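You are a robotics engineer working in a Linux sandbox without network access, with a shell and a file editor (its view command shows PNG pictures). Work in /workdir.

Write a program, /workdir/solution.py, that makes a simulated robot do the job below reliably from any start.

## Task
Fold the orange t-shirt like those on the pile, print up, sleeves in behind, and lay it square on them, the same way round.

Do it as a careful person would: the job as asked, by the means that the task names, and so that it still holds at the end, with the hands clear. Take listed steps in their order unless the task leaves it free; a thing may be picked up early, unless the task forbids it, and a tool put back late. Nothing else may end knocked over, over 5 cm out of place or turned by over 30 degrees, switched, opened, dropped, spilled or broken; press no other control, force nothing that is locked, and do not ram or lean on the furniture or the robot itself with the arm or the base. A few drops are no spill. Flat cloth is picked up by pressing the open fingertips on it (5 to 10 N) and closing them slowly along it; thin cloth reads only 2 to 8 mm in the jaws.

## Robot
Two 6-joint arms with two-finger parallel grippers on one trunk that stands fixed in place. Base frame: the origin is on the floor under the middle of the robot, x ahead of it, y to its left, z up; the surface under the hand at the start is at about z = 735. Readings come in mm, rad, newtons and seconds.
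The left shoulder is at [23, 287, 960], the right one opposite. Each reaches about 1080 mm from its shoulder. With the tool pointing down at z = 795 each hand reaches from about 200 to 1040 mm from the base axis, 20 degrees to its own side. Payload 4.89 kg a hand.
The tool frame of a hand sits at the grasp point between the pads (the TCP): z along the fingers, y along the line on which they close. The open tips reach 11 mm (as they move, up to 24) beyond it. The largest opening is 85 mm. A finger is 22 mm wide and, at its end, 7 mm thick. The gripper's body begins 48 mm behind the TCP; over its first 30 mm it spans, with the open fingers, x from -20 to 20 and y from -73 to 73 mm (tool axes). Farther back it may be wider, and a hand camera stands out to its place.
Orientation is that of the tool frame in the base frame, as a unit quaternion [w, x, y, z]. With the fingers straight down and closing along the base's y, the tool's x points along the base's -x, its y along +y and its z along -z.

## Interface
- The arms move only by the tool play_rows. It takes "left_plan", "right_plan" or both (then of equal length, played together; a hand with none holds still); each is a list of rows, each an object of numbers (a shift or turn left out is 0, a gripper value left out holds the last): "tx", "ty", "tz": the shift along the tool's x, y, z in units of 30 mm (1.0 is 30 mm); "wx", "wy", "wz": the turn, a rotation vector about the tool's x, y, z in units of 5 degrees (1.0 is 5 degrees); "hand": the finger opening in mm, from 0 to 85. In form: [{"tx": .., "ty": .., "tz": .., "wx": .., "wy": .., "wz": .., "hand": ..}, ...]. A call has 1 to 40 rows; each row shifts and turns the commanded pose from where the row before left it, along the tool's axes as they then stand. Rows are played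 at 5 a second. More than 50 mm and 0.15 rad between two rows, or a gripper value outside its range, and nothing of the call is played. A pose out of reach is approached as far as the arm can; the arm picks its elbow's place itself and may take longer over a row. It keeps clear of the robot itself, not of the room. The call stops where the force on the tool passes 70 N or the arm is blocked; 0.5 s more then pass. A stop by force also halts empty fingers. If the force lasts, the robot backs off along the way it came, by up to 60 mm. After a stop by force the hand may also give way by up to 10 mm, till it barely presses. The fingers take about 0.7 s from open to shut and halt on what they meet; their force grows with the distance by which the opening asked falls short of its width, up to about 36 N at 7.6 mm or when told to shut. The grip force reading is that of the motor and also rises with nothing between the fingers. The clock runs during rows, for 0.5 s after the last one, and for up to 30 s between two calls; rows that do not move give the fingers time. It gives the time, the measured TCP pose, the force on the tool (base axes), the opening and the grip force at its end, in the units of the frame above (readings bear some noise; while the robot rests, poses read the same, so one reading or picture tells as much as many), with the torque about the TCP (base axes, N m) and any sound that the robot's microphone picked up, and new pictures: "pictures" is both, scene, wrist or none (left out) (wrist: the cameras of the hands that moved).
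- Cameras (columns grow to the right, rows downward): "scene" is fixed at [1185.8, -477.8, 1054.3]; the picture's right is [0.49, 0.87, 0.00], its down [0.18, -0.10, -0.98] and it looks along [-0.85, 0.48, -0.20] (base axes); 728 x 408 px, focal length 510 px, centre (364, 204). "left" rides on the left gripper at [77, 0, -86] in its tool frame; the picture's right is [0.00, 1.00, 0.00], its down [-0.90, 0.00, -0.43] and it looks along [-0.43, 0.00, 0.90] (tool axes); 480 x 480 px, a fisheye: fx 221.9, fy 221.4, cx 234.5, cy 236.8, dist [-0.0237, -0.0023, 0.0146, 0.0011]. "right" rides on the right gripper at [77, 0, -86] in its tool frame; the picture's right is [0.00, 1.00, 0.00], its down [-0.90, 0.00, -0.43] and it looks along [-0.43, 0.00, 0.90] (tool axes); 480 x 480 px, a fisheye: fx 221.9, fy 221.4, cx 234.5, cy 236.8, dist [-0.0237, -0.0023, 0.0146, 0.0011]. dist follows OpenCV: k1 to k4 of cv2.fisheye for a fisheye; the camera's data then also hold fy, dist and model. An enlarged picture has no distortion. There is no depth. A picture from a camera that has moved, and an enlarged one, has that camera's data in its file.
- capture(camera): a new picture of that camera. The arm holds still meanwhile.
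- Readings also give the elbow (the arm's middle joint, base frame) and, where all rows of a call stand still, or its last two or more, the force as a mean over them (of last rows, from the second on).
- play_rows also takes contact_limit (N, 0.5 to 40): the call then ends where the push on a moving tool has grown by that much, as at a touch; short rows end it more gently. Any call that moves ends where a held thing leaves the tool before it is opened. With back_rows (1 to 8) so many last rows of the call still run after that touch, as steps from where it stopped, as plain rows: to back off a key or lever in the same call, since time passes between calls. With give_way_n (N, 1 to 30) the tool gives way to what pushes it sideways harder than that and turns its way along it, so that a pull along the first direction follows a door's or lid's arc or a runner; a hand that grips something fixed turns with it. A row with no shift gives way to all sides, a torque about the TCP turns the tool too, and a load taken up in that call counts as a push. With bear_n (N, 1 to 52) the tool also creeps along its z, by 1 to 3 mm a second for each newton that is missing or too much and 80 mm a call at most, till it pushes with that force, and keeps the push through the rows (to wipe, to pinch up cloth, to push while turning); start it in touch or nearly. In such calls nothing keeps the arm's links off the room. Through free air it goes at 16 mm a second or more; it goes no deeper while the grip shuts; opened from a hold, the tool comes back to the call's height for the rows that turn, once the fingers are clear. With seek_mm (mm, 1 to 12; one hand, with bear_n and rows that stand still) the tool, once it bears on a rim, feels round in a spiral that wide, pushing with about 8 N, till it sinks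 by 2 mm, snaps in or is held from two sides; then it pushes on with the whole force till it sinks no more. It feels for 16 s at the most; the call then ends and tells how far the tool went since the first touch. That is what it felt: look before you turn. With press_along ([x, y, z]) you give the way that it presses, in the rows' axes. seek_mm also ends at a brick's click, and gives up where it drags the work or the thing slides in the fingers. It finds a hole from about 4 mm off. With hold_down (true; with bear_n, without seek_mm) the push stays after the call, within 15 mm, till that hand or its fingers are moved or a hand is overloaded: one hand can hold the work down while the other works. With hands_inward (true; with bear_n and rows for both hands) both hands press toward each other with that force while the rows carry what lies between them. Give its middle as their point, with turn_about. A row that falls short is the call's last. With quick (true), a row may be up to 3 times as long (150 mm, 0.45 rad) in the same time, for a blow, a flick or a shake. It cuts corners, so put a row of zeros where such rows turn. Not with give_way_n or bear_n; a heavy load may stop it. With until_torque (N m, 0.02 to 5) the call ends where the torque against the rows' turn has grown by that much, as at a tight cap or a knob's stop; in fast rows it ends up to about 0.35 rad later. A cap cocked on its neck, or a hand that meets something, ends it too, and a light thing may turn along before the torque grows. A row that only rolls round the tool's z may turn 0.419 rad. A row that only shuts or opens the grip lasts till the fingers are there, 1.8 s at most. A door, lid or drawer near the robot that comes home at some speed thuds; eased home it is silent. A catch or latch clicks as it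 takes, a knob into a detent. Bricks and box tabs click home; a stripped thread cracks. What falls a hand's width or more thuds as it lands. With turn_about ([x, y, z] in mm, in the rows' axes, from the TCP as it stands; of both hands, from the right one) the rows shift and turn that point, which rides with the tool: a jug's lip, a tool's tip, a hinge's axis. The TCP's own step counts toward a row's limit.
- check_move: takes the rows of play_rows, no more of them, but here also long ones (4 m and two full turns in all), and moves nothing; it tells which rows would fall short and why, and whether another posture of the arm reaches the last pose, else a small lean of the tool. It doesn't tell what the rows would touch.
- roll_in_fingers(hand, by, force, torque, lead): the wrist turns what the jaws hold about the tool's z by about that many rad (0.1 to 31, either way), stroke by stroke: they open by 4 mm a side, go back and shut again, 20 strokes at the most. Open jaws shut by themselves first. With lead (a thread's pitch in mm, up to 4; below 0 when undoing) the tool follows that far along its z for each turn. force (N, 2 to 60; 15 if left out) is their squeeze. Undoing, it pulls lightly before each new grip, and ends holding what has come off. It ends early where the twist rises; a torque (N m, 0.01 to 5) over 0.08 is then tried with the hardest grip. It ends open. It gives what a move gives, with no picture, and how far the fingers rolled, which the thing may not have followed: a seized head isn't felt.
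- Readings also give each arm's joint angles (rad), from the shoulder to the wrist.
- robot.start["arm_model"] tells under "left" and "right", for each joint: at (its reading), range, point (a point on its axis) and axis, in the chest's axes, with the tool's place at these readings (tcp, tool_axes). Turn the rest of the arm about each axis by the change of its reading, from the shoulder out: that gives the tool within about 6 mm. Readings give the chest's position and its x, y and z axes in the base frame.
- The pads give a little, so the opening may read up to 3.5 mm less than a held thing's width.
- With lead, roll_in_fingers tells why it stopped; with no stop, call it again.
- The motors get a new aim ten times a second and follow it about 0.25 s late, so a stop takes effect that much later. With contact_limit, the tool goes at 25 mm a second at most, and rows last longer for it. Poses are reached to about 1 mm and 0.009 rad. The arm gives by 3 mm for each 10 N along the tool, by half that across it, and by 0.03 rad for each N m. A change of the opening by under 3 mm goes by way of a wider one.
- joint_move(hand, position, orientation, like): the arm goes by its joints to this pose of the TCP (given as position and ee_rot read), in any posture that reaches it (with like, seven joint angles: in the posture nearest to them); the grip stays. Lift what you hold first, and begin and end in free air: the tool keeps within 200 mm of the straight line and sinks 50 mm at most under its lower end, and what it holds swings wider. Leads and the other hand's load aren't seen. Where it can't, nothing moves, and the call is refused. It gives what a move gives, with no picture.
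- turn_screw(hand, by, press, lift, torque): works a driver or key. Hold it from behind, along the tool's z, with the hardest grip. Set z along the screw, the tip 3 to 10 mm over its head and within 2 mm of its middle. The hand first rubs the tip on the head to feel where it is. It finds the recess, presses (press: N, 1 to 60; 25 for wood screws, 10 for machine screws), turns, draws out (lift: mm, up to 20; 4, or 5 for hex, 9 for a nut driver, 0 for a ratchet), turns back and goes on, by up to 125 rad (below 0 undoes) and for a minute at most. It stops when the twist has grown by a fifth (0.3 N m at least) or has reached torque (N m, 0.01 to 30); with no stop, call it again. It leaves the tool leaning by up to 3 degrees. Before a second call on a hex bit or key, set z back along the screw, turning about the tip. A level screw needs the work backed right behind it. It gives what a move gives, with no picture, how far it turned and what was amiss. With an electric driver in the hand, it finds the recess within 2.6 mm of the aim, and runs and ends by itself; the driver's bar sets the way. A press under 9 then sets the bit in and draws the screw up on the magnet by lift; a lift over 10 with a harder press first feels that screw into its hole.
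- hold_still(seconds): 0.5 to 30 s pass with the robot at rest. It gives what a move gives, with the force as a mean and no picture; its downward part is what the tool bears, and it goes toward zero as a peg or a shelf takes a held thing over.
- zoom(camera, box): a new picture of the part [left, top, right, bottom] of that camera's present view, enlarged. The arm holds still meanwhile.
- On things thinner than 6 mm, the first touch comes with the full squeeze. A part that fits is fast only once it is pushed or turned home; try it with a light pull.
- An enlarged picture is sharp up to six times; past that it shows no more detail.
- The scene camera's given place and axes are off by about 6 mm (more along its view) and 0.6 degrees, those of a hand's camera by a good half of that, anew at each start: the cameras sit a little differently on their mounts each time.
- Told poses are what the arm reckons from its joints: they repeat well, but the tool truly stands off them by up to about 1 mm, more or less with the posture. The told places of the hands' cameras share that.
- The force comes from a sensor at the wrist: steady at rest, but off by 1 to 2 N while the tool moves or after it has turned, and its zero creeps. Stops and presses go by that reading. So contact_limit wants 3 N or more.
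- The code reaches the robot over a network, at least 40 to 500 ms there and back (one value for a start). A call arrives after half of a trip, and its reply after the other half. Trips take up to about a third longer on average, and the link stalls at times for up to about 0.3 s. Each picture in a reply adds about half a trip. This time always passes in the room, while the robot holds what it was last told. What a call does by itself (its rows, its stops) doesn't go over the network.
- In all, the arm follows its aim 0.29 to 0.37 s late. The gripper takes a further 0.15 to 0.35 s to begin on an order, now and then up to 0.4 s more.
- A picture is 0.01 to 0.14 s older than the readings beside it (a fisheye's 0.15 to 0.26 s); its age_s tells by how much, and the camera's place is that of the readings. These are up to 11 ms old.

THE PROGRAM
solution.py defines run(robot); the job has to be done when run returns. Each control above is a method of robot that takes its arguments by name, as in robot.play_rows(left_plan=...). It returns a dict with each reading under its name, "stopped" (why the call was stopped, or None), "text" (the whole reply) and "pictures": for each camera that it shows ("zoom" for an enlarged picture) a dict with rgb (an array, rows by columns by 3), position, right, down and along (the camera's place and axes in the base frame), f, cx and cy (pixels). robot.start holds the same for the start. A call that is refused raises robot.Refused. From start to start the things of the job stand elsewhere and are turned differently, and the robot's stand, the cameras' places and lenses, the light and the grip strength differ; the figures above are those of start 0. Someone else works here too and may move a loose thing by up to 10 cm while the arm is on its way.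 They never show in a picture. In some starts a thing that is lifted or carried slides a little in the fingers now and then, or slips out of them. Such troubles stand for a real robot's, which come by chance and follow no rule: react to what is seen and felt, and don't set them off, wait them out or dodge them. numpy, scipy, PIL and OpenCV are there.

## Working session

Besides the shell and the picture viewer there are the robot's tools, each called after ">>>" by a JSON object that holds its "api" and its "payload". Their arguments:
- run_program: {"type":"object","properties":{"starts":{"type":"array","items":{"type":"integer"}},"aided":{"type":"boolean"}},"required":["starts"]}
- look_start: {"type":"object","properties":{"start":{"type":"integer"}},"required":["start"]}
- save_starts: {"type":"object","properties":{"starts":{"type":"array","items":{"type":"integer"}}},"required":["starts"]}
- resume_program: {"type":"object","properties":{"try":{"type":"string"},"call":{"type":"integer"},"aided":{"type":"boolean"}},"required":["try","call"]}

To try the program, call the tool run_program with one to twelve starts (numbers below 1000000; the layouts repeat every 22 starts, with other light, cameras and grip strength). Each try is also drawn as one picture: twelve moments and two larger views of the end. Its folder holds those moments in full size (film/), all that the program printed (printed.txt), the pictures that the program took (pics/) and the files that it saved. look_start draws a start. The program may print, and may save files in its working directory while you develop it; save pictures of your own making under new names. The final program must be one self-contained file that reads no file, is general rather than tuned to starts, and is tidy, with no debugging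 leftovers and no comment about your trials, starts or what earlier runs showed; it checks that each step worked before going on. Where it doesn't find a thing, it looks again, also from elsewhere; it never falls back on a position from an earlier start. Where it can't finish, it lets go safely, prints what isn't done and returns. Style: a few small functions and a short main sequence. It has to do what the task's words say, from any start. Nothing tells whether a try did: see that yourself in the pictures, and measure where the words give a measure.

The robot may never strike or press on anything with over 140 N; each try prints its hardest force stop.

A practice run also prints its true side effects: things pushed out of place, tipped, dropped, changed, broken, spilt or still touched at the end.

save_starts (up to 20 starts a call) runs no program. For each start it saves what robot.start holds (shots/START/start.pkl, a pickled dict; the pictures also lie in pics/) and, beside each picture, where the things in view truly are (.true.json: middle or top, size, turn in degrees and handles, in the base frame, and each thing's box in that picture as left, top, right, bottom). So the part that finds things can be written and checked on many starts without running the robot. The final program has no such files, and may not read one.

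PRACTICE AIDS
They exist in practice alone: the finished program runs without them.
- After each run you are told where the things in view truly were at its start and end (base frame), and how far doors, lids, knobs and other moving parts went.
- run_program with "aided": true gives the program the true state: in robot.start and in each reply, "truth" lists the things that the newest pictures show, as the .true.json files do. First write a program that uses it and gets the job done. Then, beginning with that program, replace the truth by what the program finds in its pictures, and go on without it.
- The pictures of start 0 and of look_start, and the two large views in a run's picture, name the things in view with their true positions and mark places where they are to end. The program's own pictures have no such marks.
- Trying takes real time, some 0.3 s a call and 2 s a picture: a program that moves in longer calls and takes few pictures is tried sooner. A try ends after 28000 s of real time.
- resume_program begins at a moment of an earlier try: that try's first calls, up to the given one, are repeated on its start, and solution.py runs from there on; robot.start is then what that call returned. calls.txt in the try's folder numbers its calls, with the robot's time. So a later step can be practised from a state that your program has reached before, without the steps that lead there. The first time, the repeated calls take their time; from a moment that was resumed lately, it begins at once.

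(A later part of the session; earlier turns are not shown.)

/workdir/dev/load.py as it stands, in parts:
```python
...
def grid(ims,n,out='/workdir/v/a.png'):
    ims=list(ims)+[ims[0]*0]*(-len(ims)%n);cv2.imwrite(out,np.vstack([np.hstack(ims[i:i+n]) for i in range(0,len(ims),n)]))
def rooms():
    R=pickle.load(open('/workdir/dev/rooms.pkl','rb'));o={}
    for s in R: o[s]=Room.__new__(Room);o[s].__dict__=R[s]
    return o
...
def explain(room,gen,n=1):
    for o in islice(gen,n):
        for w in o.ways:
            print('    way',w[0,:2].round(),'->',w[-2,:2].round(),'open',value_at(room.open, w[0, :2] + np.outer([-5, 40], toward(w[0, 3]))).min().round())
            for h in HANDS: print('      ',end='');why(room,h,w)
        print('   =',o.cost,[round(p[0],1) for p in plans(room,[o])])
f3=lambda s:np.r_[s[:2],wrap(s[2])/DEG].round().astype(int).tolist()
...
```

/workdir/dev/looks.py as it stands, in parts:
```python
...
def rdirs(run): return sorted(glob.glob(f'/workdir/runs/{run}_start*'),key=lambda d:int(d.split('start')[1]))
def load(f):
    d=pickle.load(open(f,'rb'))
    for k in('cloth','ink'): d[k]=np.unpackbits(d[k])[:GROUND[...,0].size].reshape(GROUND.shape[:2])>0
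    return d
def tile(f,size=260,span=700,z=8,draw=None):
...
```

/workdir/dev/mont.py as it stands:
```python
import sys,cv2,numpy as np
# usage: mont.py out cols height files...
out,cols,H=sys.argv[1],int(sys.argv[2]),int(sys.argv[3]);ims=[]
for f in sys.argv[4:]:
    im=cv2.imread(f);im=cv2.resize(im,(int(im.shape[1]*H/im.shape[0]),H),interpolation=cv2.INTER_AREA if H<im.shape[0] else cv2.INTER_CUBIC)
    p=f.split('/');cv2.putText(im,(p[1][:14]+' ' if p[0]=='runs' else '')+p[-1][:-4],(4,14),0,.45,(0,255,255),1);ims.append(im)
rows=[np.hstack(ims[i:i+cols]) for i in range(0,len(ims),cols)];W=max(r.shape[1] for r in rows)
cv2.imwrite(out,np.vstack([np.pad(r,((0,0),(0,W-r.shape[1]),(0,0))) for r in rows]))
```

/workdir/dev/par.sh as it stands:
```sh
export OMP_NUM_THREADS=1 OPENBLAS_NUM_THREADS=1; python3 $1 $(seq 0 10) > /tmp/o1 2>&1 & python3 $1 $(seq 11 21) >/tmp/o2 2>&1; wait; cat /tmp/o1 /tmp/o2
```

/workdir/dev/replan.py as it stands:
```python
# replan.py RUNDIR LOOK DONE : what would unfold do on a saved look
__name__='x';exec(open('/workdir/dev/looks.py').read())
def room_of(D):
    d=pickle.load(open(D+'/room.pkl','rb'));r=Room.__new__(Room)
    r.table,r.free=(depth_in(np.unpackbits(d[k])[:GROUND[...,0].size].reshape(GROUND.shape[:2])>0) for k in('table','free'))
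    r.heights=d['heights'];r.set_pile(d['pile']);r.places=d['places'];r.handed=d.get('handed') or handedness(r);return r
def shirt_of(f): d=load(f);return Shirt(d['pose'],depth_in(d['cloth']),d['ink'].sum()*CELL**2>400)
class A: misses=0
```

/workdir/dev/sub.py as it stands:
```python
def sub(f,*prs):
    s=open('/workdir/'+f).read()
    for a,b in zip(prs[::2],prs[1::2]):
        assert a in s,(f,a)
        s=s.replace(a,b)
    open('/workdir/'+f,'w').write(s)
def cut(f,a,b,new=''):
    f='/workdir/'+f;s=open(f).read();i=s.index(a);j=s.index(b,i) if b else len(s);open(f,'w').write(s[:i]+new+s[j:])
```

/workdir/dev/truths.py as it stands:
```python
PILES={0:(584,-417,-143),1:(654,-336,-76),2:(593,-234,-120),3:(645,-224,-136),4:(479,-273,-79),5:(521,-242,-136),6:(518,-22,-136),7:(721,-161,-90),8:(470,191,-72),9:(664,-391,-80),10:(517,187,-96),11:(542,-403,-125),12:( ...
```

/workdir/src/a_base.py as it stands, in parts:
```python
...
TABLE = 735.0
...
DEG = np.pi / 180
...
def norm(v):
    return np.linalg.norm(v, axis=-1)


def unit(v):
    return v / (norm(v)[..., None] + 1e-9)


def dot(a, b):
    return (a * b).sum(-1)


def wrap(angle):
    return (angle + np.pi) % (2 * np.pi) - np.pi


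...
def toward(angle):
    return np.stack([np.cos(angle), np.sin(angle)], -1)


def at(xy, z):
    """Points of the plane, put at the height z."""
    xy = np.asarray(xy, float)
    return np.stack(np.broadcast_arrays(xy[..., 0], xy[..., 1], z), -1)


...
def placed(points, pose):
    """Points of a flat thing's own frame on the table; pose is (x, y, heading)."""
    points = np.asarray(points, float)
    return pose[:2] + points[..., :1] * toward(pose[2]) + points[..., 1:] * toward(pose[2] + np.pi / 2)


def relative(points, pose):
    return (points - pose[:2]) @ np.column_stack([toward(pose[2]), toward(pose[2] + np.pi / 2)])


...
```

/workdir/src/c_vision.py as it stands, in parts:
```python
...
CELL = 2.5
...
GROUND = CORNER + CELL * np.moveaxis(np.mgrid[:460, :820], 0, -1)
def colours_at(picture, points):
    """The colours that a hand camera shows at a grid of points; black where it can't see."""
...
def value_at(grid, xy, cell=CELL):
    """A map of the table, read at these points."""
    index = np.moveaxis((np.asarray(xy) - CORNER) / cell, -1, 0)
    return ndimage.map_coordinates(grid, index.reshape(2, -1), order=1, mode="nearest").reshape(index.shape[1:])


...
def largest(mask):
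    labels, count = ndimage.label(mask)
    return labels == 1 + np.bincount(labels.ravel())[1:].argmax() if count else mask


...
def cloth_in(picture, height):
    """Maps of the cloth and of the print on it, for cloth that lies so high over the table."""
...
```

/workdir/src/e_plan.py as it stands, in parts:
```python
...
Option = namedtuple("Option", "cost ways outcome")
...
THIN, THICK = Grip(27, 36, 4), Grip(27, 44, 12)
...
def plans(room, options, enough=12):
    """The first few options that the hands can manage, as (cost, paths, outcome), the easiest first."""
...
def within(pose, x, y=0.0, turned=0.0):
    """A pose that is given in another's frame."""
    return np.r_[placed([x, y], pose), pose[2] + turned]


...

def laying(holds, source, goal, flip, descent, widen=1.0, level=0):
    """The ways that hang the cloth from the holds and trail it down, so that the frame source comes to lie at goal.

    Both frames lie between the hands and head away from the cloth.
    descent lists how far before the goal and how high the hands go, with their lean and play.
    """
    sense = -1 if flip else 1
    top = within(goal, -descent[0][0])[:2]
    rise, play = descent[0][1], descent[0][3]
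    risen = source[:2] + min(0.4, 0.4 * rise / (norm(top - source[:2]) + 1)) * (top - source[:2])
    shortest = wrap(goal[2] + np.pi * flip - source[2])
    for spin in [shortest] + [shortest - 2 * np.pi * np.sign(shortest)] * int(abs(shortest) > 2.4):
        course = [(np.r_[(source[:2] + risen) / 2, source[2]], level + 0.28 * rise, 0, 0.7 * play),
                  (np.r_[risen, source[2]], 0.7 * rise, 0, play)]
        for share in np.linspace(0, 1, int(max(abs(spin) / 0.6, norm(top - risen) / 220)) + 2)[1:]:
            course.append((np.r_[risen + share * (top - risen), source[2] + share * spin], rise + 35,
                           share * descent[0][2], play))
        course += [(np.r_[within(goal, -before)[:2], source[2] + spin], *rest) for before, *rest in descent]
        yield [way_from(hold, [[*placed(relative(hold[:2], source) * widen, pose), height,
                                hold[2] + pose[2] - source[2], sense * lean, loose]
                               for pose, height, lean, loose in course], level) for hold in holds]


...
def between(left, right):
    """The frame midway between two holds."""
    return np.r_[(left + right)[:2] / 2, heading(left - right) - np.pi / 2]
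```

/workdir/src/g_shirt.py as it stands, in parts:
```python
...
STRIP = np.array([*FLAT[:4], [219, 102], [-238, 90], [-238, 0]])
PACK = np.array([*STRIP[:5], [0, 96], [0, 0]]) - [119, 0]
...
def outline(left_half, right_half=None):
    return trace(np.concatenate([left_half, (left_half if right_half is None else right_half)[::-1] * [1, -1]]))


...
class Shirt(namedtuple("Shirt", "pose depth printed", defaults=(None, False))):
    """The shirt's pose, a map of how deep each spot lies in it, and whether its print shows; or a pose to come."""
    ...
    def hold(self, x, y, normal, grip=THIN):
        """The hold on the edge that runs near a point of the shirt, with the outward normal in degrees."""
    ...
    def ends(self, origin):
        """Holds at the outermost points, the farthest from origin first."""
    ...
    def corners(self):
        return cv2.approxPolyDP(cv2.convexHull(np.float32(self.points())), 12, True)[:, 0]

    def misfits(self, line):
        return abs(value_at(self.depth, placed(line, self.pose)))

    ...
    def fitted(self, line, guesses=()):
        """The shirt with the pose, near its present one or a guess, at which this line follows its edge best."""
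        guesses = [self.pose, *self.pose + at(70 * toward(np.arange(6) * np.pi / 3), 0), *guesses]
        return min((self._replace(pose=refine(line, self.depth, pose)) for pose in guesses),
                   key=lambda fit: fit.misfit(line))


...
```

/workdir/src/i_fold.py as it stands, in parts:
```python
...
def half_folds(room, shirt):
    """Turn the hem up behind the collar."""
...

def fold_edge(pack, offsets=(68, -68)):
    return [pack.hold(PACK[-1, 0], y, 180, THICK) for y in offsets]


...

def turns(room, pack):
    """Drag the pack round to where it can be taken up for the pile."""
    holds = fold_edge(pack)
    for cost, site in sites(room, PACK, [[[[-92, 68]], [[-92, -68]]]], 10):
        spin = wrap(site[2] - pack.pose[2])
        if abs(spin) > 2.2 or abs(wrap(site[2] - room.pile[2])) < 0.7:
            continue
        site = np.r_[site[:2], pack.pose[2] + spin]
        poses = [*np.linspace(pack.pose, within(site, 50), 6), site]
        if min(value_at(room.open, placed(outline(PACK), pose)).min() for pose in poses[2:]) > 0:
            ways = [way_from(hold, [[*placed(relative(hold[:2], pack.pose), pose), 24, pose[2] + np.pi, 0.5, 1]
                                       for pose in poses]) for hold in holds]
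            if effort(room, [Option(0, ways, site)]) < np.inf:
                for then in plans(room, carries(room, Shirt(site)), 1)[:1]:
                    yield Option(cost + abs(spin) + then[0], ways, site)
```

View /workdir/v/a.png

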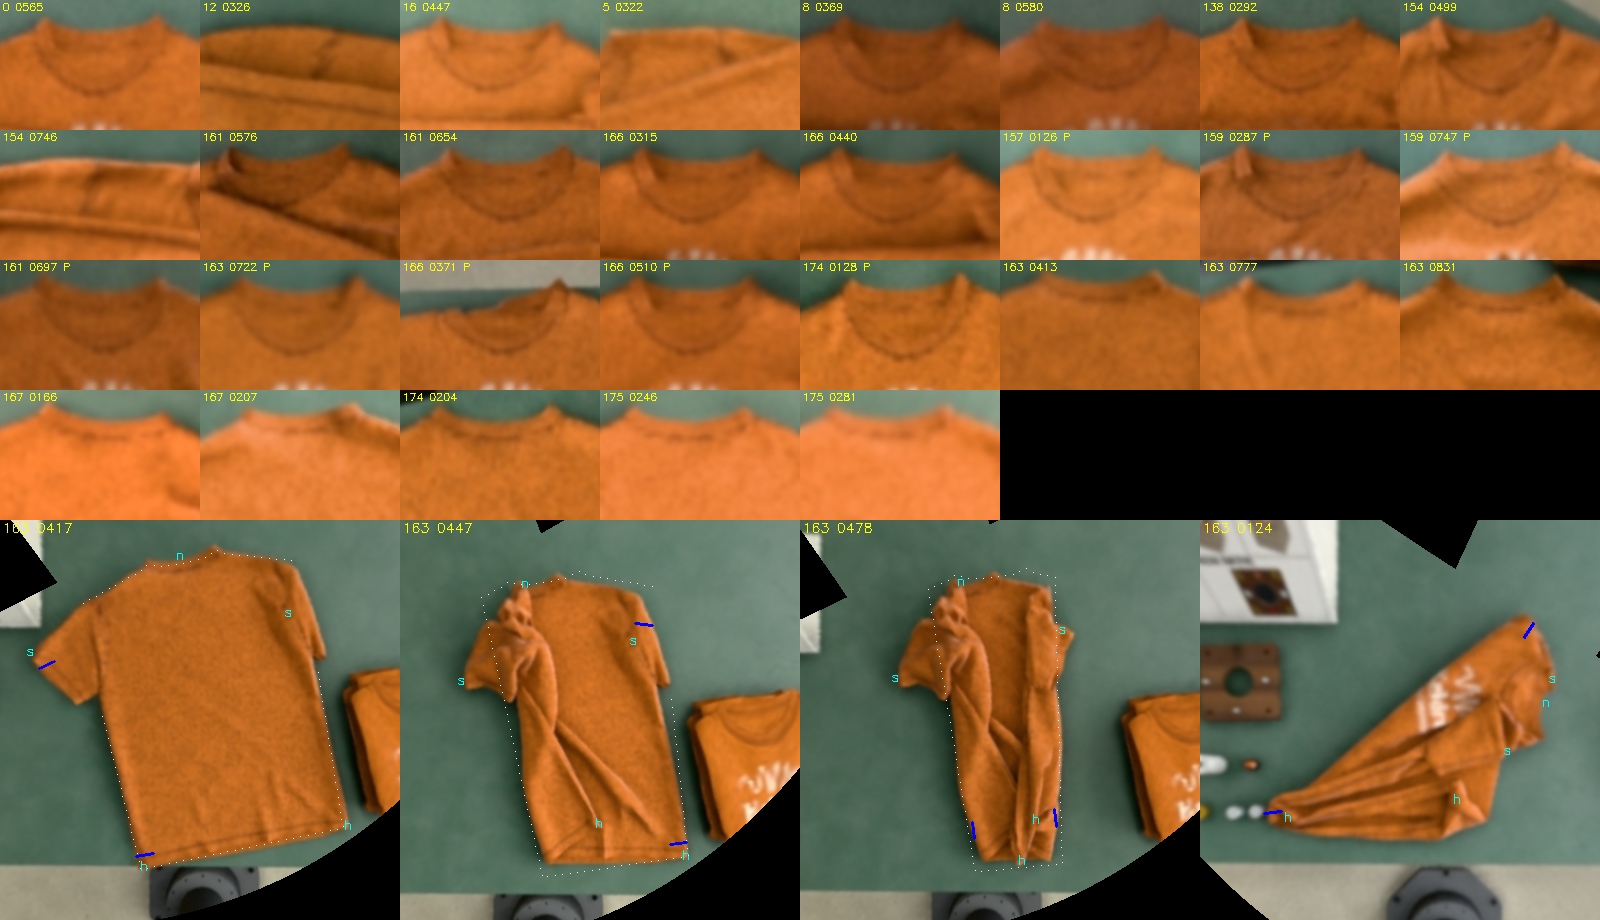

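```bash
cd /workdir && cat > /tmp/k3.py <<'E'
exec(open('/workdir/dev/replan.py').read())
K=pickle.load(open('/tmp/K0.pkl','rb'))+pickle.load(open('/tmp/K1.pkl','rb'));K.sort(key=first)
def neckline(picture, pose, r=60, w=5, a=50,n=21):
    arcs = np.array([r-w, r, r+w])[:, None, None] * toward(np.linspace(180-a, 180+a, n) * DEG)
    middles = np.mgrid[r+156:r+186:2, -24:25:2].reshape(2, -1).T
    points = placed(middles[:, None] + arcs.reshape(-1, 2), pose)
    inner, seam, outer = np.split(np.log(colours_at(picture, at(points, TABLE + 5)).sum(0) + 1), 3, axis=1)
    return np.percentile(np.minimum(inner, outer) - seam,30, axis=1).max()
R=[]
for f,pose,e,pr,held in K:
    if 25 not in e: continue
    d=load(f);c=np.array(d['truth']['own_corners'])[:,:2];y=relative(c[2:],pose)[:,1]
    R.append((y[0]<y[1],pr,[neckline(d['pic'],pose,*p) for p in ((60,5,50),(56,5,55),(64,6,50),(60,7,55))]))
for k in range(4):
    print('up hidden',sorted(round(1000*s[k]) for u,p,s in R if u and not p),'up seen',sorted(round(1000*s[k]) for u,p,s in R if u and p)[:10],'down',sorted(round(1000*s[k]) for u,p,s in R if not u)[-8:])
ims=[]
for f,pose,e,pr,held in K:
    if e: continue
    ims.append(tile(f,170,660))
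print(len(ims));grid(ims,11)
E
python3 /tmp/k3.py
```

```text
up hidden [-19, -15, -14, -9, 19, 23, 32, 33, 40, 44, 46, 53, 55] up seen [-10, 0, 12, 15, 17, 19, 19, 19, 20, 23] down [-2, 0, 0, 0, 5, 6, 8, 8]
up hidden [-27, -24, -20, -19, 22, 34, 35, 41, 43, 48, 50, 53, 56] up seen [-10, 16, 17, 18, 22, 23, 23, 26, 29, 29] down [-3, -2, 0, 0, 0, 0, 3, 5]
up hidden [-16, -12, -9, 0, 15, 29, 35, 44, 47, 49, 55, 58, 61] up seen [-14, 3, 3, 13, 16, 16, 18, 21, 24, 25] down [0, 3, 3, 3, 3, 11, 11, 15]
up hidden [-13, 0, 5, 14, 15, 38, 51, 53, 56, 62, 69, 77, 82] up seen [-16, 25, 27, 30, 31, 32, 34, 34, 35, 42] down [3, 3, 3, 6, 10, 11, 16, 28]
65
```

View /workdir/v/a.png

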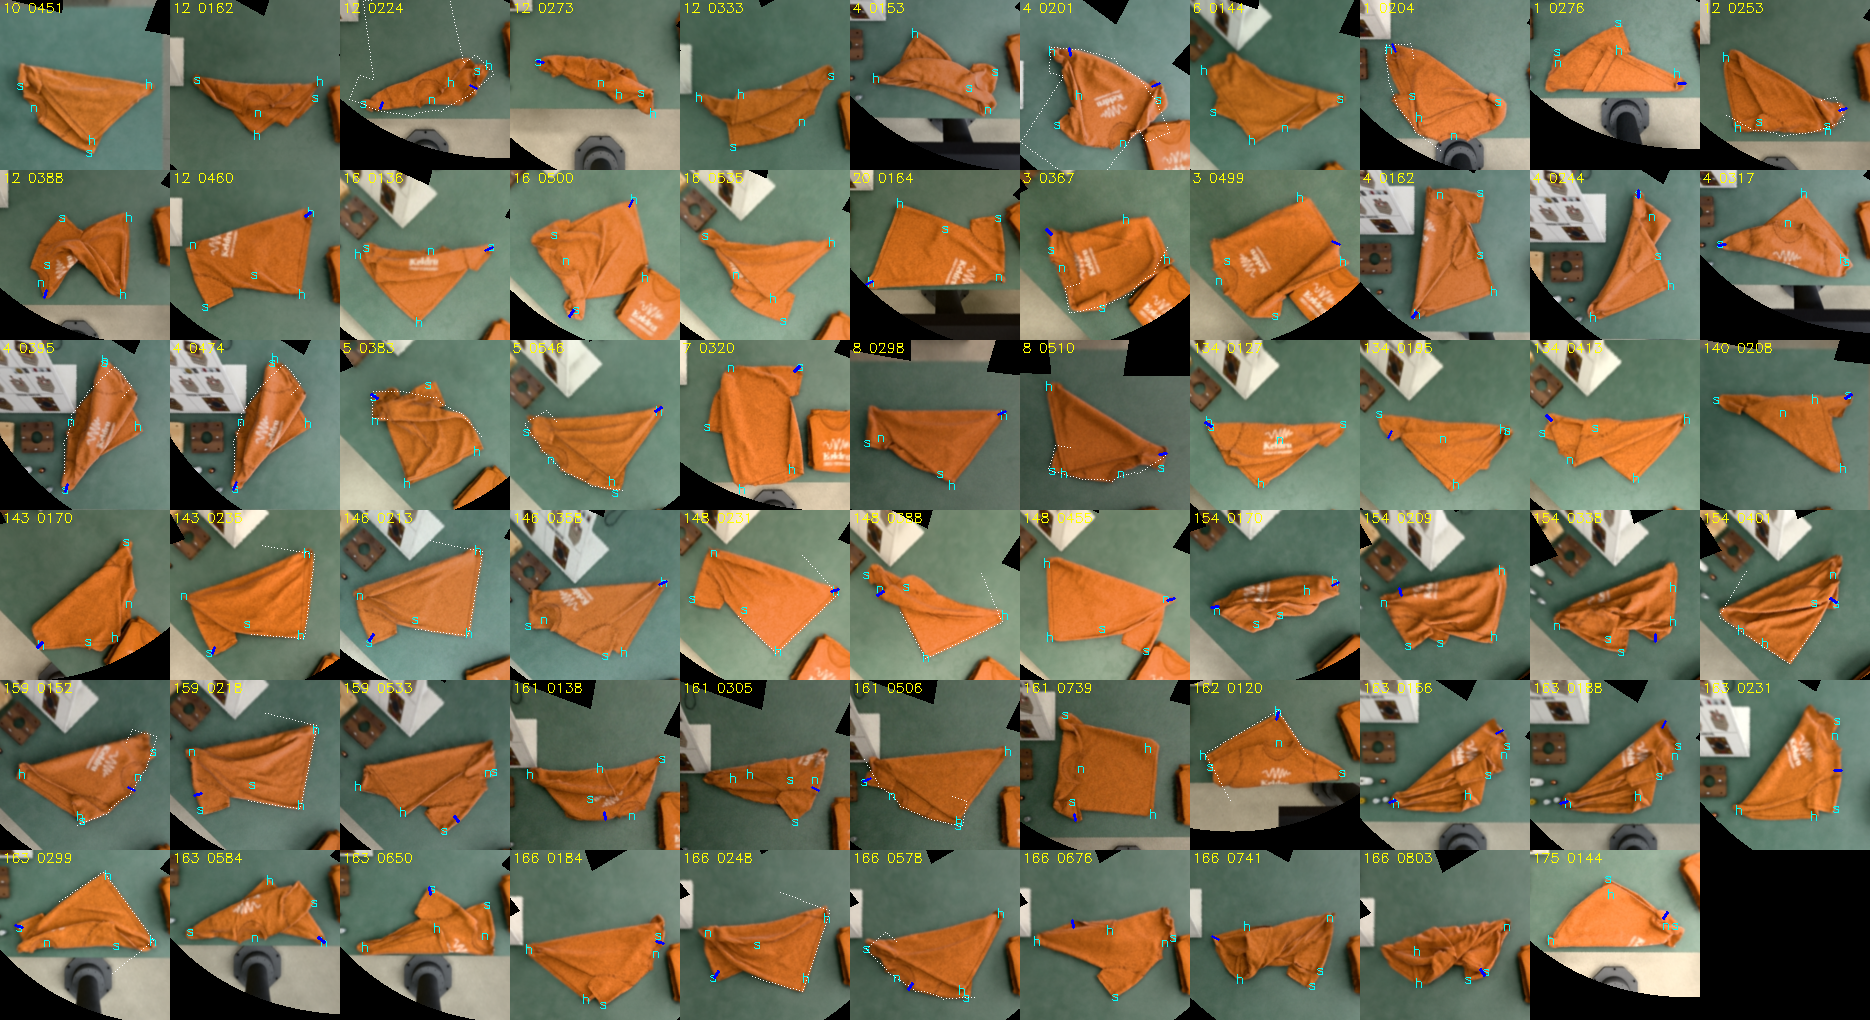

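```bash
cd /workdir && cat > /tmp/k4.py <<'E'
exec(open('/workdir/dev/replan.py').read())
K=pickle.load(open('/tmp/K0.pkl','rb'))+pickle.load(open('/tmp/K1.pkl','rb'));K.sort(key=first)
rows=[]
for f,pose,e,pr,held in K:
    if e: continue
    d=load(f);sh=shirt_of(f);T=np.array(d['truth']['own_corners'])[:,:2];C=sh.corners().astype(float);P=sh.points()
    rim = GROUND[abs(sh.depth) < CELL];hull=cv2.convexHull(np.float32(rim));dep=np.array([cv2.pointPolygonTest(hull,p,True) for p in rim])
    a,b=np.roll(C,1,0)-C,np.roll(C,-1,0)-C
    ang=np.arccos(dot(unit(a),unit(b)))/DEG
    F=[]
    for i,c in enumerate(C):
        k=norm(T-c);lab=1 if k[2:].min()<55 and k[:2].min()>35 else .5 if k[2:].min()<55 else 0
        F.append(dict(lab=lab,ang=ang[i],lo=min(norm(a[i]),norm(b[i])),hi=max(norm(a[i]),norm(b[i])),held=norm(np.array(held)-c).min()<70,
          n130=dep[norm(rim-c)<130].max(),n160=dep[norm(rim-c)<160].max(),far=norm(c-P.mean(0)),a100=(norm(P-c)<100).sum()*6.25/31416,a160=(norm(P-c)<160).sum()*6.25/80425,dia=norm(C-c).max(),
          rough=dep[norm(rim-c)<140].mean()))
    rows.append(F)
pickle.dump(rows,open('/tmp/rows.pkl','wb'))
E
python3 /tmp/k4.py; cat > /tmp/k5.py <<'E'
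import pickle,numpy as np
rows=pickle.load(open('/tmp/rows.pkl','rb'))
def ev(name,fn):
    r=[sorted(F,key=lambda f:-fn(f)) for F in rows];print(f'{name:60s}',*[round(np.mean([x[min(k,len(x)-1)]['lab'] for x in r]),2) for k in range(3)])
for s in ["f['far']","-f['ang']","f['n130']-100*(f['ang']>125)","f['n160']-100*(f['ang']>125)","f['n130']-100*(f['ang']>115)","f['rough']-100*(f['ang']>120)","-f['lo']-1000*(f['ang']>120)","-f['lo']-f['hi']-1000*(f['ang']>120)","-f['hi']-1000*(f['ang']>120)",
 "f['n130']-100*(f['ang']>120)-10*f['held']","f['n130']-f['ang']/2","f['n130']-f['ang']/4","f['n130']-200*f['a100']","f['n130']-100*f['a100']","f['rough']-f['ang']/8","f['rough']-f['ang']/16","f['n130']-max(f['ang']-95,0)","f['rough']-max(f['ang']-95,0)/3","f['n130']-max(f['ang']-95,0)-f['dia']/20"]: ev(s,eval('lambda f:'+s))
E
python3 /tmp/k5.py
```

```text
f['far']                                                     0.34 0.31 0.25
-f['ang']                                                    0.26 0.22 0.46
f['n130']-100*(f['ang']>125)                                 0.48 0.32 0.28
f['n160']-100*(f['ang']>125)                                 0.5 0.32 0.19
f['n130']-100*(f['ang']>115)                                 0.5 0.22 0.33
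f['rough']-100*(f['ang']>120)                                0.45 0.3 0.3
-f['lo']-1000*(f['ang']>120)                                 0.24 0.35 0.32
-f['lo']-f['hi']-1000*(f['ang']>120)                         0.32 0.38 0.28
-f['hi']-1000*(f['ang']>120)                                 0.32 0.38 0.25
f['n130']-100*(f['ang']>120)-10*f['held']                    0.5 0.24 0.31
f['n130']-f['ang']/2                                         0.62 0.28 0.22
f['n130']-f['ang']/4                                         0.63 0.28 0.3
f['n130']-200*f['a100']                                      0.57 0.34 0.26
f['n130']-100*f['a100']                                      0.62 0.35 0.25
f['rough']-f['ang']/8                                        0.62 0.23 0.32
f['rough']-f['ang']/16                                       0.54 0.32 0.35
f['n130']-max(f['ang']-95,0)                                 0.56 0.25 0.29
f['rough']-max(f['ang']-95,0)/3                              0.56 0.28 0.22
f['n130']-max(f['ang']-95,0)-f['dia']/20                     0.56 0.25 0.28
```

```bash
cd /workdir && python3 - <<'E'
exec(open('dev/sub.py').read())
cut('src/i_fold.py','def fold_edge','def turns','''def fold_edge(pack):
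    return [pack.hold(PACK[-1, 0], y, 180, THICK) for y in (68, -68)]


def carries(room, pack):
    """Hang the pack from its fold as far out over the pile's collars as the hands get, and draw it onto the pile."""
    holds = fold_edge(pack)
    source = np.r_[between(*holds)[:2], pack.pose[2] + np.pi]
    beyond = np.array([[295, 255, 0.2, 1], [295, 218, 0.2, 1], [176, 208, 0.35, 1],
                       [99, 165, 0.5, 0.8], [51, 105, 0.6, 0.8], [0, 63, 0.7, 0.8]])
    above = np.array([[175, 240, 1.2, 1.1], [175, 222, 1.2, 1.1], [145, 212, 1.1, 1.1],
                      [90, 182, 1.0, 1], [42, 130, 0.9, 1], [0, 63, 0.8, 1]])
    for share in np.linspace(0, 1, 13):
        descent = beyond + share * (above - beyond)
        for ways in laying(holds, source, within(room.pile, -106, 0, np.pi), True, descent):
            yield Option(40 * share**2, ways, room.pile)


''')
sub('src/e_plan.py','descent, widen=1.0, level=0):','descent, widen=1.0, level=0):')
E
cat > /tmp/h2.py <<'E'
exec(open('/workdir/dev/load.py').read());R=rooms()
def desc(r,c):
    p=c[0][1];x=relative(p['left'].way[-5,:2],r.pile)
    return f'{c[0][0]:.0f} x={x[0]:.0f}'+('' if x[1]>0 else 'X')
for s in map(int,sys.argv[1:]):
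    r=R[s];P=r.places=pickle.load(open(f'/tmp/P{s}.pkl','rb'));seen=[];o=[]
    for c,p in P:
        if all(abs(wrap(p[2]-a))>1 for a in seen) and len(seen)<3:
            seen.append(p[2]);c=plans(r,half_folds(r,Shirt(p)),3);t=time.time()
            if not c: o.append('nohalf;');continue
            pk=Shirt(c[0][2]);o.append(str(f3(pk.pose)[2])+':')
            c=plans(r,carries(r,pk),4)
            if not c:
                c=plans(r,turns(r,pk),2);o.append(f'turn {c[0][0]:.0f}>{f3(c[0][2])[2]}' if c else 'NOTURN')
                c=c and plans(r,carries(r,Shirt(c[0][2])),4)
            o.append((desc(r,c) if c else '-')+f' {time.time()-t:.0f}s;')
    print(s,*o,flush=True)
E
time sh dev/par.sh /tmp/h2.py
```

```text
0 -18: 25 x=99X 2s;
1 12: turn 4>60 3 x=189 13s; 78: 3 x=189 1s; -180: 1 x=179 1s;
2 nohalf; -6: 12 x=149X 12s;
3 -24: 5 x=179X 4s;
4 156: 1 x=189 1s; -12: turn 5>54 3 x=189 18s; -72: 2 x=189 1s;
5 108: 4 x=179 2s; 12: 4 x=189X 2s;
6 102: 2 x=189 2s; -96: 35 x=79 5s; -18: 4 x=169X 3s;
7 -6: turn 5>84 3 x=179 15s; 84: 3 x=179 2s;
8 96: 2 x=189 2s;
9 12: turn 7>48 6 x=179 8s; -72: 2 x=189 1s; nohalf;
10 90: 2 x=189 2s;
11 6: 15 x=129X 5s; -102: 5 x=159 1s;
12 12: turn 46>48 46 x=69 2s; -180: 42 x=69 0s;
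13 96: 2 x=179 1s; 6: 4 x=189X 1s;
14 -24: 2 x=189X 1s; 126: 1 x=179 1s;
15 18: turn 8>60 7 x=169 10s; 174: 4 x=159 1s; 78: 6 x=159 1s;
16 -24: 8 x=169X 8s;
17 108: 3 x=179 2s; 6: 4 x=179X 2s;
18 -36: 4 x=189X 2s;
19 -12: 17 x=119X 1s;
20 162: 1 x=189 1s; 18: turn 4>66 3 x=189 19s;
21 12: turn 34>-42 31 x=89 11s; -180: 3 x=169 1s;
real	1m50.824s
user	3m13.017s
sys	0m1.677s
```

```bash
cd /workdir && grep -A3 look0469 runs/044_start159/log.txt; cat > /tmp/h4.py <<'E'
exec(open('/workdir/dev/replan.py').read())
D='/workdir/runs/044_start159';r=room_of(D);sh=shirt_of(D+'/look0469.pkl').fitted(outline(STRIP));print(f3(sh.pose),f3(r.pile))
explain(r,half_folds(r,sh),3)
E
python3 /tmp/h4.py; grep -h -A3 -E "fold_in_half t|deliver t" runs/04[034]*/log.txt | grep -E "tilt|pinched" | sed -E 's/ t=[0-9]+ cpu=[0-9]+//' | paste - - | cut -c1-170
```

```text
look0469 real=1831 area=81 ink=0 (0.46, 781.0)
   fit [789, -50, 106] mean/90/95/max [2, 4, 5, 11] 
  SETBACK in perform : the hands can't get there
VAR (1, 70, 27)
[795, -47, 109] [523, -245, -47]
    way [ 800. -266.] -> [664. 131.] open 79.0
      left [1, 240, 240, 240, 240, 240, 240] True
      right [45, 240, 240, 240, 240, 240, 240] True
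    way [ 892. -128.] -> [817.  91.] open 223.0
      left [6, 233, 240, 240, 240, 240, 240] True
      right [32, 240, 240, 240, 240, 240, 200] True
   = 0.0 [np.float64(2.2)]
    way [ 800. -266.] -> [685.  72.] open 79.0
      left [1, 123, 29, 131, 240, 240, 240, 240, 240] True
      right [45, 240, 240, 240, 240, 240, 240, 240, 240] True
    way [ 892. -128.] -> [838.  32.] open 223.0
      left [6, 173, 77, 131, 240, 240, 240, 240, 240] True
      right [32, 240, 240, 240, 240, 240, 240, 240, 216] True
   = 0.7 [np.float64(4.6), np.float64(7.2)]
    way [ 800. -266.] -> [696.  38.] open 79.0
      left [1, 113, 0, 59, 240, 240, 240, 240, 240] False
      right [45, 240, 240, 240, 240, 240, 240, 240, 240] True
    way [ 892. -128.] -> [849.  -3.] open 223.0
      left [6, 158, 13, 69, 194, 240, 240, 240, 240] True
      right [32, 240, 240, 240, 240, 240, 240, 240, 219] True
   = 1.1 [np.float64(5.0)]
  fold_in_half cost=0.4 to [446, 61, 159] l[775, 5] tilt [0, 19] r[728, -118] tilt [15, 37]	   pinched [4.3, 3.2]
  deliver cost=4.0 to [506, -332, 26] l[555, 97] tilt [0, 46] r[511, -32] tilt [15, 29]	   pinched [7.6, 2.3]
  fold_in_half cost=6.6 to [771, 127, -1] l[602, 195] tilt [0, 24] r[591, 63] tilt [15, 28]	   pinched [3.6, 4.0]
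  fold_in_half cost=3.1 to [653, 19, 173] l[907, 54] tilt [28, 37] r[891, -77] tilt [28, 51]	   pinched [5.0, 3.6]
  deliver cost=3.5 to [666, -392, 8] r[719, -61] tilt [0, 40] l[734, 74] tilt [15, 48]	   pinched [6.8, 4.7]
  fold_in_half cost=2.4 to [796, -93, -36] r[549, 5] tilt [0, 37] l[626, 112] tilt [15, 32]	   pinched [2.7, 3.0]
  deliver cost=8.2 to [519, -242, -47] l[765, 6] tilt [0, 40] r[686, -105] tilt [28, 48]	   pinched [6.8, 6.5]
  fold_in_half cost=2.9 to [759, 339, 97] l[855, 96] tilt [0, 34] r[724, 81] tilt [28, 42]	   pinched [4.1, 1.9]
  deliver cost=4.8 to [469, 185, 15] r[697, 249] tilt [15, 42] l[833, 259] tilt [15, 10]	   pinched [5.7, 6.8]
  fold_in_half cost=5.4 to [762, -256, -101] r[885, 44] tilt [15, 37] l[757, 80] tilt [40, 40]	   pinched [3.1, 3.6]
  fold_in_half cost=4.6 to [739, 54, -180] r[989, -12] tilt [40, 43] l[989, 120] tilt [28, 37]	   pinched [1.6, 2.3]
  fold_in_half cost=1.2 to [840, 20, 4] l[509, 61] tilt [0, 22] r[524, -70] tilt [15, 40]	   pinched [3.1, 3.7]
  deliver cost=4.1 to [650, 110, 60] l[746, 79] tilt [0, 29] r[761, -56] tilt [15, 39]	   pinched [7.1, 7.1]
  deliver cost=2.7 to [653, -335, 13] l[670, 7] tilt [0, 48] r[550, 72] tilt [28, 48]	   pinched [6.5, 7.5]
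  fold_in_half cost=3.6 to [786, 38, -16] r[603, 22] tilt [0, 51] l[640, 149] tilt [15, 28]	   pinched [3.5, 2.8]
  deliver cost=0.2 to [643, -225, -48] r[715, 53] tilt [0, 40]	   pinched [4.9]
  fold_in_half cost=0.5 to [448, 114, 157] l[762, 54] tilt [0, 24] r[718, -70] tilt [15, 51]	   pinched [4.0, 2.3]
  deliver cost=1.0 to [475, -275, 8] l[536, 146] tilt [0, 48] r[487, 19] tilt [15, 41]	   pinched [8.5, 7.5]
  fold_in_half cost=3.4 to [727, 347, 96] l[821, 109] tilt [0, 34] r[689, 99] tilt [28, 42]	   pinched [4.4, 3.6]
  deliver cost=0.2 to [467, 189, 17] l[741, 271] tilt [0, 40]	   pinched [6.0]
  fold_in_half cost=1.7 to [735, -87, 5] r[589, -167] tilt [0, 24] l[569, -37] tilt [15, 16]	   pinched [2.1, 0.8]
  fold_in_half cost=3.1 to [812, -86, -44] r[535, 92] tilt [0, 34] l[624, 189] tilt [15, 32]	   pinched [3.5, 2.4]
  deliver cost=4.5 to [468, -145, -58] r[711, -85] tilt [0, 40] l[805, 13] tilt [28, 60]	   pinched [7.2, 7.7]
  fold_in_half cost=1.3 to [412, 93, 164] r[710, -60] tilt [0, 34] l[744, 67] tilt [0, 16]	   pinched [4.0, 4.0]
  deliver cost=1.8 to [501, -329, 26] r[481, 6] tilt [0, 48] l[518, 137] tilt [28, 56]	   pinched [6.8, 6.8]
  fold_in_half cost=2.7 to [792, 57, 5] l[611, 106] tilt [0, 28] r[626, -26] tilt [15, 40]	   pinched [4.0, 2.6]
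  deliver cost=0.6 to [840, -324, 23] r[726, 51] tilt [0, 42]	   pinched [4.3]
```

```bash
cd /workdir && python3 - <<'E'
exec(open('/workdir/dev/replan.py').read())
import re
ims=[[],[]]
def overhang(sh,half):
    poly=np.float32(placed(outline(half),sh.pose));return -min(cv2.pointPolygonTest(poly,p.astype(float),True) for p in cv2.convexHull(np.float32(sh.points()))[:,0])
for run in ('044',):
  for D in rdirs(run):
    T=open(D+'/log.txt').read().split('\nlook')
    for i,b in enumerate(T):
        if 'fold_in_half t' in b and i+1<len(T):
            o=[]
            for k,half in enumerate((STRIP,PACK)):
                f=f'{D}/look{T[i+k][:4]}.pkl';ims[k].append(tile(f,235,(560,330)[k]));sh=shirt_of(f).fitted(outline(half));m=sh.misfits(outline(half))
                q=relative(sh.points(),sh.pose)
                o+=[np.round([*np.percentile(m,[90,100]),overhang(sh,half),*np.ptp(q,axis=0)]).astype(int).tolist()]
            print(D[-3:],*o)
grid(ims[0]+ims[1],len(ims[0]))
E
```

```text
155 [7, 15, 10, 488, 197] [6, 16, 8, 246, 193]
157 [7, 11, 5, 480, 194] [8, 13, 1, 237, 195]
158 [26, 36, 3, 477, 205] [9, 14, 3, 240, 201]
162 [23, 40, 4, 477, 196] [12, 20, 1, 233, 195]
163 [36, 59, 61, 464, 286] [27, 55, 84, 230, 310]
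167 [8, 17, 7, 478, 211] [6, 18, 8, 242, 211]
174 [6, 8, 10, 489, 206] [4, 6, 8, 245, 204]
175 [8, 22, 7, 481, 198] [11, 15, 1, 239, 197]
```

View /workdir/v/a.png

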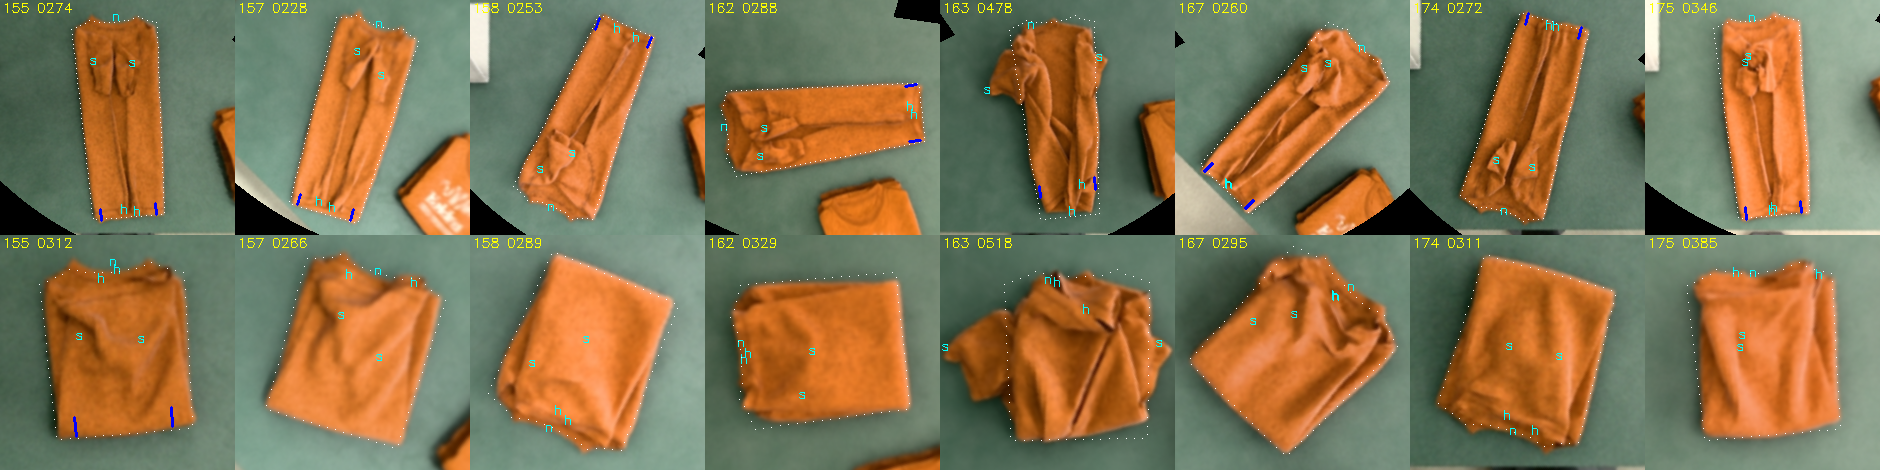

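```bash
cd /workdir && python3 - <<'E'
exec(open('dev/sub.py').read())
open('src/c_vision.py','a').write('''def shows_neckline(picture, collar, height):
    """Whether the round seam of the front neckline lies about this pose, which is midway between its ends."""
    arcs = np.multiply.outer([51, 56, 61], toward(np.linspace(125, 235, 21) * DEG)).reshape(-1, 2)
    points = placed(np.mgrid[-20:21:2, -22:23:2].reshape(2, -1).T[:, None] + arcs, collar)
    inner, seam, outer = np.split(np.log(colours_at(picture, at(points, TABLE + height)).sum(0) + 1), 3, axis=1)
    return np.percentile(np.minimum(inner, outer) - seam, 30, axis=1).max() > 0.011


''')
E
cat > dev/fin.py <<'E'
exec(open('/workdir/dev/replan.py').read())
def neck(picture, collar, height):
    arcs = np.multiply.outer([51, 56, 61], toward(np.linspace(125, 235, 21) * DEG)).reshape(-1, 2)
    M=np.mgrid[-30:31:2, -30:31:2].reshape(2, -1).T;points = placed(M[:, None] + arcs, collar)
    inner, seam, outer = np.split(np.log(colours_at(picture, at(points, TABLE + height)).sum(0) + 1), 3, axis=1)
    s=np.percentile(np.minimum(inner, outer) - seam, 30, axis=1);return round(1000*s.max()),M[s.argmax()].tolist()
def marks(pic,pile,h):
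    c,i=cloth_in(pic,h);c=largest(c&(norm(GROUND-pile[:2])<300));return relative(GROUND[c],pile),relative(GROUND[i&c],pile),c,i
for f in sorted(glob.glob('/workdir/runs/%s/final*.pkl'%sys.argv[1])):
    d=pickle.load(open(f,'rb'));pile=d['pile']
    C0,I0,c0,i0=marks(d['before'],pile,38);C,I,c,i=marks(d['pic'],pile,70);C=marks(d['pic'],pile,50)[0]
    soft=ndimage.gaussian_filter(np.float32(i),1.2);A=np.arange(-30,31)
    sc=np.array([[value_at(soft,placed(placed(I0-I0.mean(0),np.r_[I.mean(0)+s,a*DEG]),pile)).mean() for s in np.mgrid[-6:7:2,-6:7:3].reshape(2,-1).T] for a in A]).max(1)
    r=lambda x:np.round(x).astype(int).tolist()
    print(f[23:-4],'pile',len(I0),r(I0.mean(0)),r([*C0.min(0),*C0.max(0)]),neck(d['before'],within(pile,112),38),'| pack',len(I),r(I.mean(0)),'rot',A[sc.argmax()],round(sc.max(),2),r([*C.min(0),*C.max(0)]),neck(d['pic'],within(pile,112),62))
E
python3 dev/fin.py '04[34]*'; python3 -c "
import json;print([t for t in json.load(open('/workdir/shots/0/pics/000_scene.true.json')) if 'folded' in t['name']][0])" 2>&1 | cut -c1-600
```

```text
137/final pile 581 [-45, 4] [-113, -101, 114, 104] (60, [-12, 10]) | pack 595 [-5, -19] rot -7 0.68 [-112, -116, 134, 137] (58, [20, -24])
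140/final pile 662 [-47, 4] [-113, -102, 115, 106] (50, [-12, 12]) | pack 708 [0, -6] rot -6 0.71 [-116, -114, 138, 116] (48, [22, -12])
155/final0393 pile 657 [-48, 2] [-112, -100, 113, 102] (51, [-14, 8]) | pack 668 [-16, 5] rot 2 0.67 [-134, -98, 122, 105] (58, [12, 12])
155/final0435 pile 657 [-48, 2] [-112, -100, 113, 102] (51, [-14, 8]) | pack 636 [-35, 12] rot 6 0.63 [-130, -97, 123, 103] (-9, [-8, 2])
157/final0304 pile 667 [-46, 4] [-112, -100, 113, 102] (58, [-12, 10]) | pack 211 [-40, -19] rot 18 0.2 [-133, -98, 131, 116] (-12, [-26, -18])
157/final0348 pile 667 [-46, 4] [-112, -100, 113, 102] (58, [-12, 10]) | pack 205 [-64, -18] rot 14 0.22 [-140, -98, 110, 125] (-13, [10, 12])
158/final0319 pile 383 [-45, 7] [-114, -103, 119, 108] (59, [-12, 12]) | pack 709 [-43, 10] rot 3 0.78 [-154, -99, 114, 104] (28, [-14, 20])
158/final0356 pile 383 [-45, 7] [-114, -103, 119, 108] (59, [-12, 12]) | pack 606 [-72, -13] rot -30 0.55 [-157, -131, 137, 126] (-8, [-18, -22])
162/final0355 pile 521 [-45, 2] [-112, -101, 113, 101] (55, [-12, 8]) | pack 147 [-48, 34] rot 14 0.17 [-129, -128, 140, 98] (-12, [28, -14])
162/final0390 pile 521 [-45, 2] [-112, -101, 113, 101] (55, [-12, 8]) | pack 170 [-63, 34] rot -3 0.2 [-132, -126, 139, 108] (-8, [20, -22])
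167/final0332 pile 633 [-45, 4] [-113, -101, 113, 104] (42, [-12, 10]) | pack 571 [-20, 1] rot 3 0.62 [-129, -98, 139, 121] (56, [6, 18])
167/final0369 pile 633 [-45, 4] [-113, -101, 113, 104] (42, [-12, 10]) | pack 569 [-42, -3] rot -4 0.61 [-140, -115, 126, 102] (44, [-8, -6])
174/final0347 pile 543 [-46, 4] [-114, -102, 116, 105] (62, [-12, 10]) | pack 748 [-28, -5] rot -6 0.78 [-137, -101, 122, 105] (56, [0, -14])
174/final0395 pile 543 [-46, 4] [-114, -102, 116, 105] (62, [-12, 10]) | pack 817 [-46, 19] rot 18 0.77 [-150, -98, 122, 147] (-22, [-16, -30])
175/final0420 pile 539 [-45, 5] [-113, -101, 113, 103] (52, [-14, 8]) | pack 579 [-29, -18] rot -14 0.63 [-130, -103, 144, 101] (-10, [6, -16])
175/final0455 pile 539 [-45, 5] [-113, -101, 113, 103] (52, [-14, 8]) | pack 345 [-46, -44] rot 18 0.28 [-148, -120, 135, 101] (-8, [-28, 16])
Traceback (most recent call last):
  File "<string>", line 2, in <module>
    import json;print([t for t in json.load(open('/workdir/shots/0/pics/000_scene.true.json')) if 'folded' in t['name']][0])
                                                                                                              ~^^^^^^^^
TypeError: string indices must be integers, not 'str'
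```

```bash
cd /workdir && python3 - <<'E'
exec(open('/workdir/dev/replan.py').read())
import json
j=json.load(open('/workdir/shots/0/pics/000_scene.true.json'));print(str(j)[:1300])
for f in ('155/final0393','174/final0347','167/final0332'): print(pickle.load(open(f'/workdir/runs/044_start{f}.pkl','rb'))['truth'])
E
python3 dev/mont.py v/a.png 4 300 runs/044_start155/side_0393.png runs/044_start174/side_0347.png runs/044_start167/side_0332.png runs/044_start158/side_0319.png $(ls runs/044_start167/carry*.png | head -3)
```

```text
{'time_s': 0.0, 'things': [{'name': 'orange t-shirt', 'centre': [796.0, -135.0, 765.0], 'corners': [[780.0, -2.0, 750.0], [724.0, -213.0, 748.0], [864.0, -232.0, 741.0], [857.0, -55.0, 744.0]], 'top_z': 823.0, 'own_corners': [[747.0, -71.0, 737.0], [770.0, -151.0, 740.0], [735.0, -196.0, 736.0], [806.0, -30.0, 736.0]], 'lies_open': 0.17, 'neck': [860.0, -214.0, 744.0], 'box': [369, 307, 562, 408]}, {'name': 'folded orange t-shirt', 'centre': [584.0, -417.0, 766.0], 'size': [215.0, 244.0, 21.0], 'yaw': -143.0, 'tilt': 0, 'foot_top_z': [756.0, 776.0], 'box': [37, 289, 284, 408]}, {'name': 'folded orange t-shirt', 'centre': [587.0, -426.0, 745.0], 'size': [215.0, 244.0, 21.0], 'yaw': -145.0, 'tilt': 0, 'foot_top_z': [733.0, 757.0], 'box': [40, 328, 287, 408]}]}
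{'name': 'orange t-shirt', 'centre': [642.0, -337.0, 791.0], 'corners': [[516.0, -279.0, 791.0], [555.0, -443.0, 803.0], [786.0, -399.0, 784.0], [738.0, -222.0, 789.0]], 'top_z': 815.0, 'own_corners': [[729.0, -297.0, 792.0], [747.0, -369.0, 782.0], [710.0, -386.0, 786.0], [661.0, -303.0, 785.0]], 'lies_open': 0.26, 'neck': [768.0, -299.0, 780.0]}
{'name': 'orange t-shirt', 'centre': [490.0, -332.0, 791.0], 'corners': [[359.0, -299.0, 802.0], [428.0, -456.0, 784.0], [643.0, -369.0, 783.0], [560.0, -193.0, 786.0]], 'top_z': 812.0, 'own_corners': [[563.0, -265.0, 783.0], [596.0, -315.0, 788.0], [525.0, -366.0, 792.0], [496.0, -293.0, 793.0]], 'lies_open': 0.27, 'neck': [613.0, -292.0, 778.0]}
{'name': 'orange t-shirt', 'centre': [463.0, -138.0, 791.0], 'corners': [[333.0, -99.0, 811.0], [470.0, -284.0, 790.0], [619.0, -160.0, 784.0], [470.0, 7.0, 796.0]], 'top_z': 818.0, 'own_corners': [[522.0, -207.0, 781.0], [494.0, -227.0, 790.0], [429.0, -201.0, 795.0], [473.0, -202.0, 786.0]], 'lies_open': 0.27, 'neck': [550.0, -242.0, 776.0]}
```

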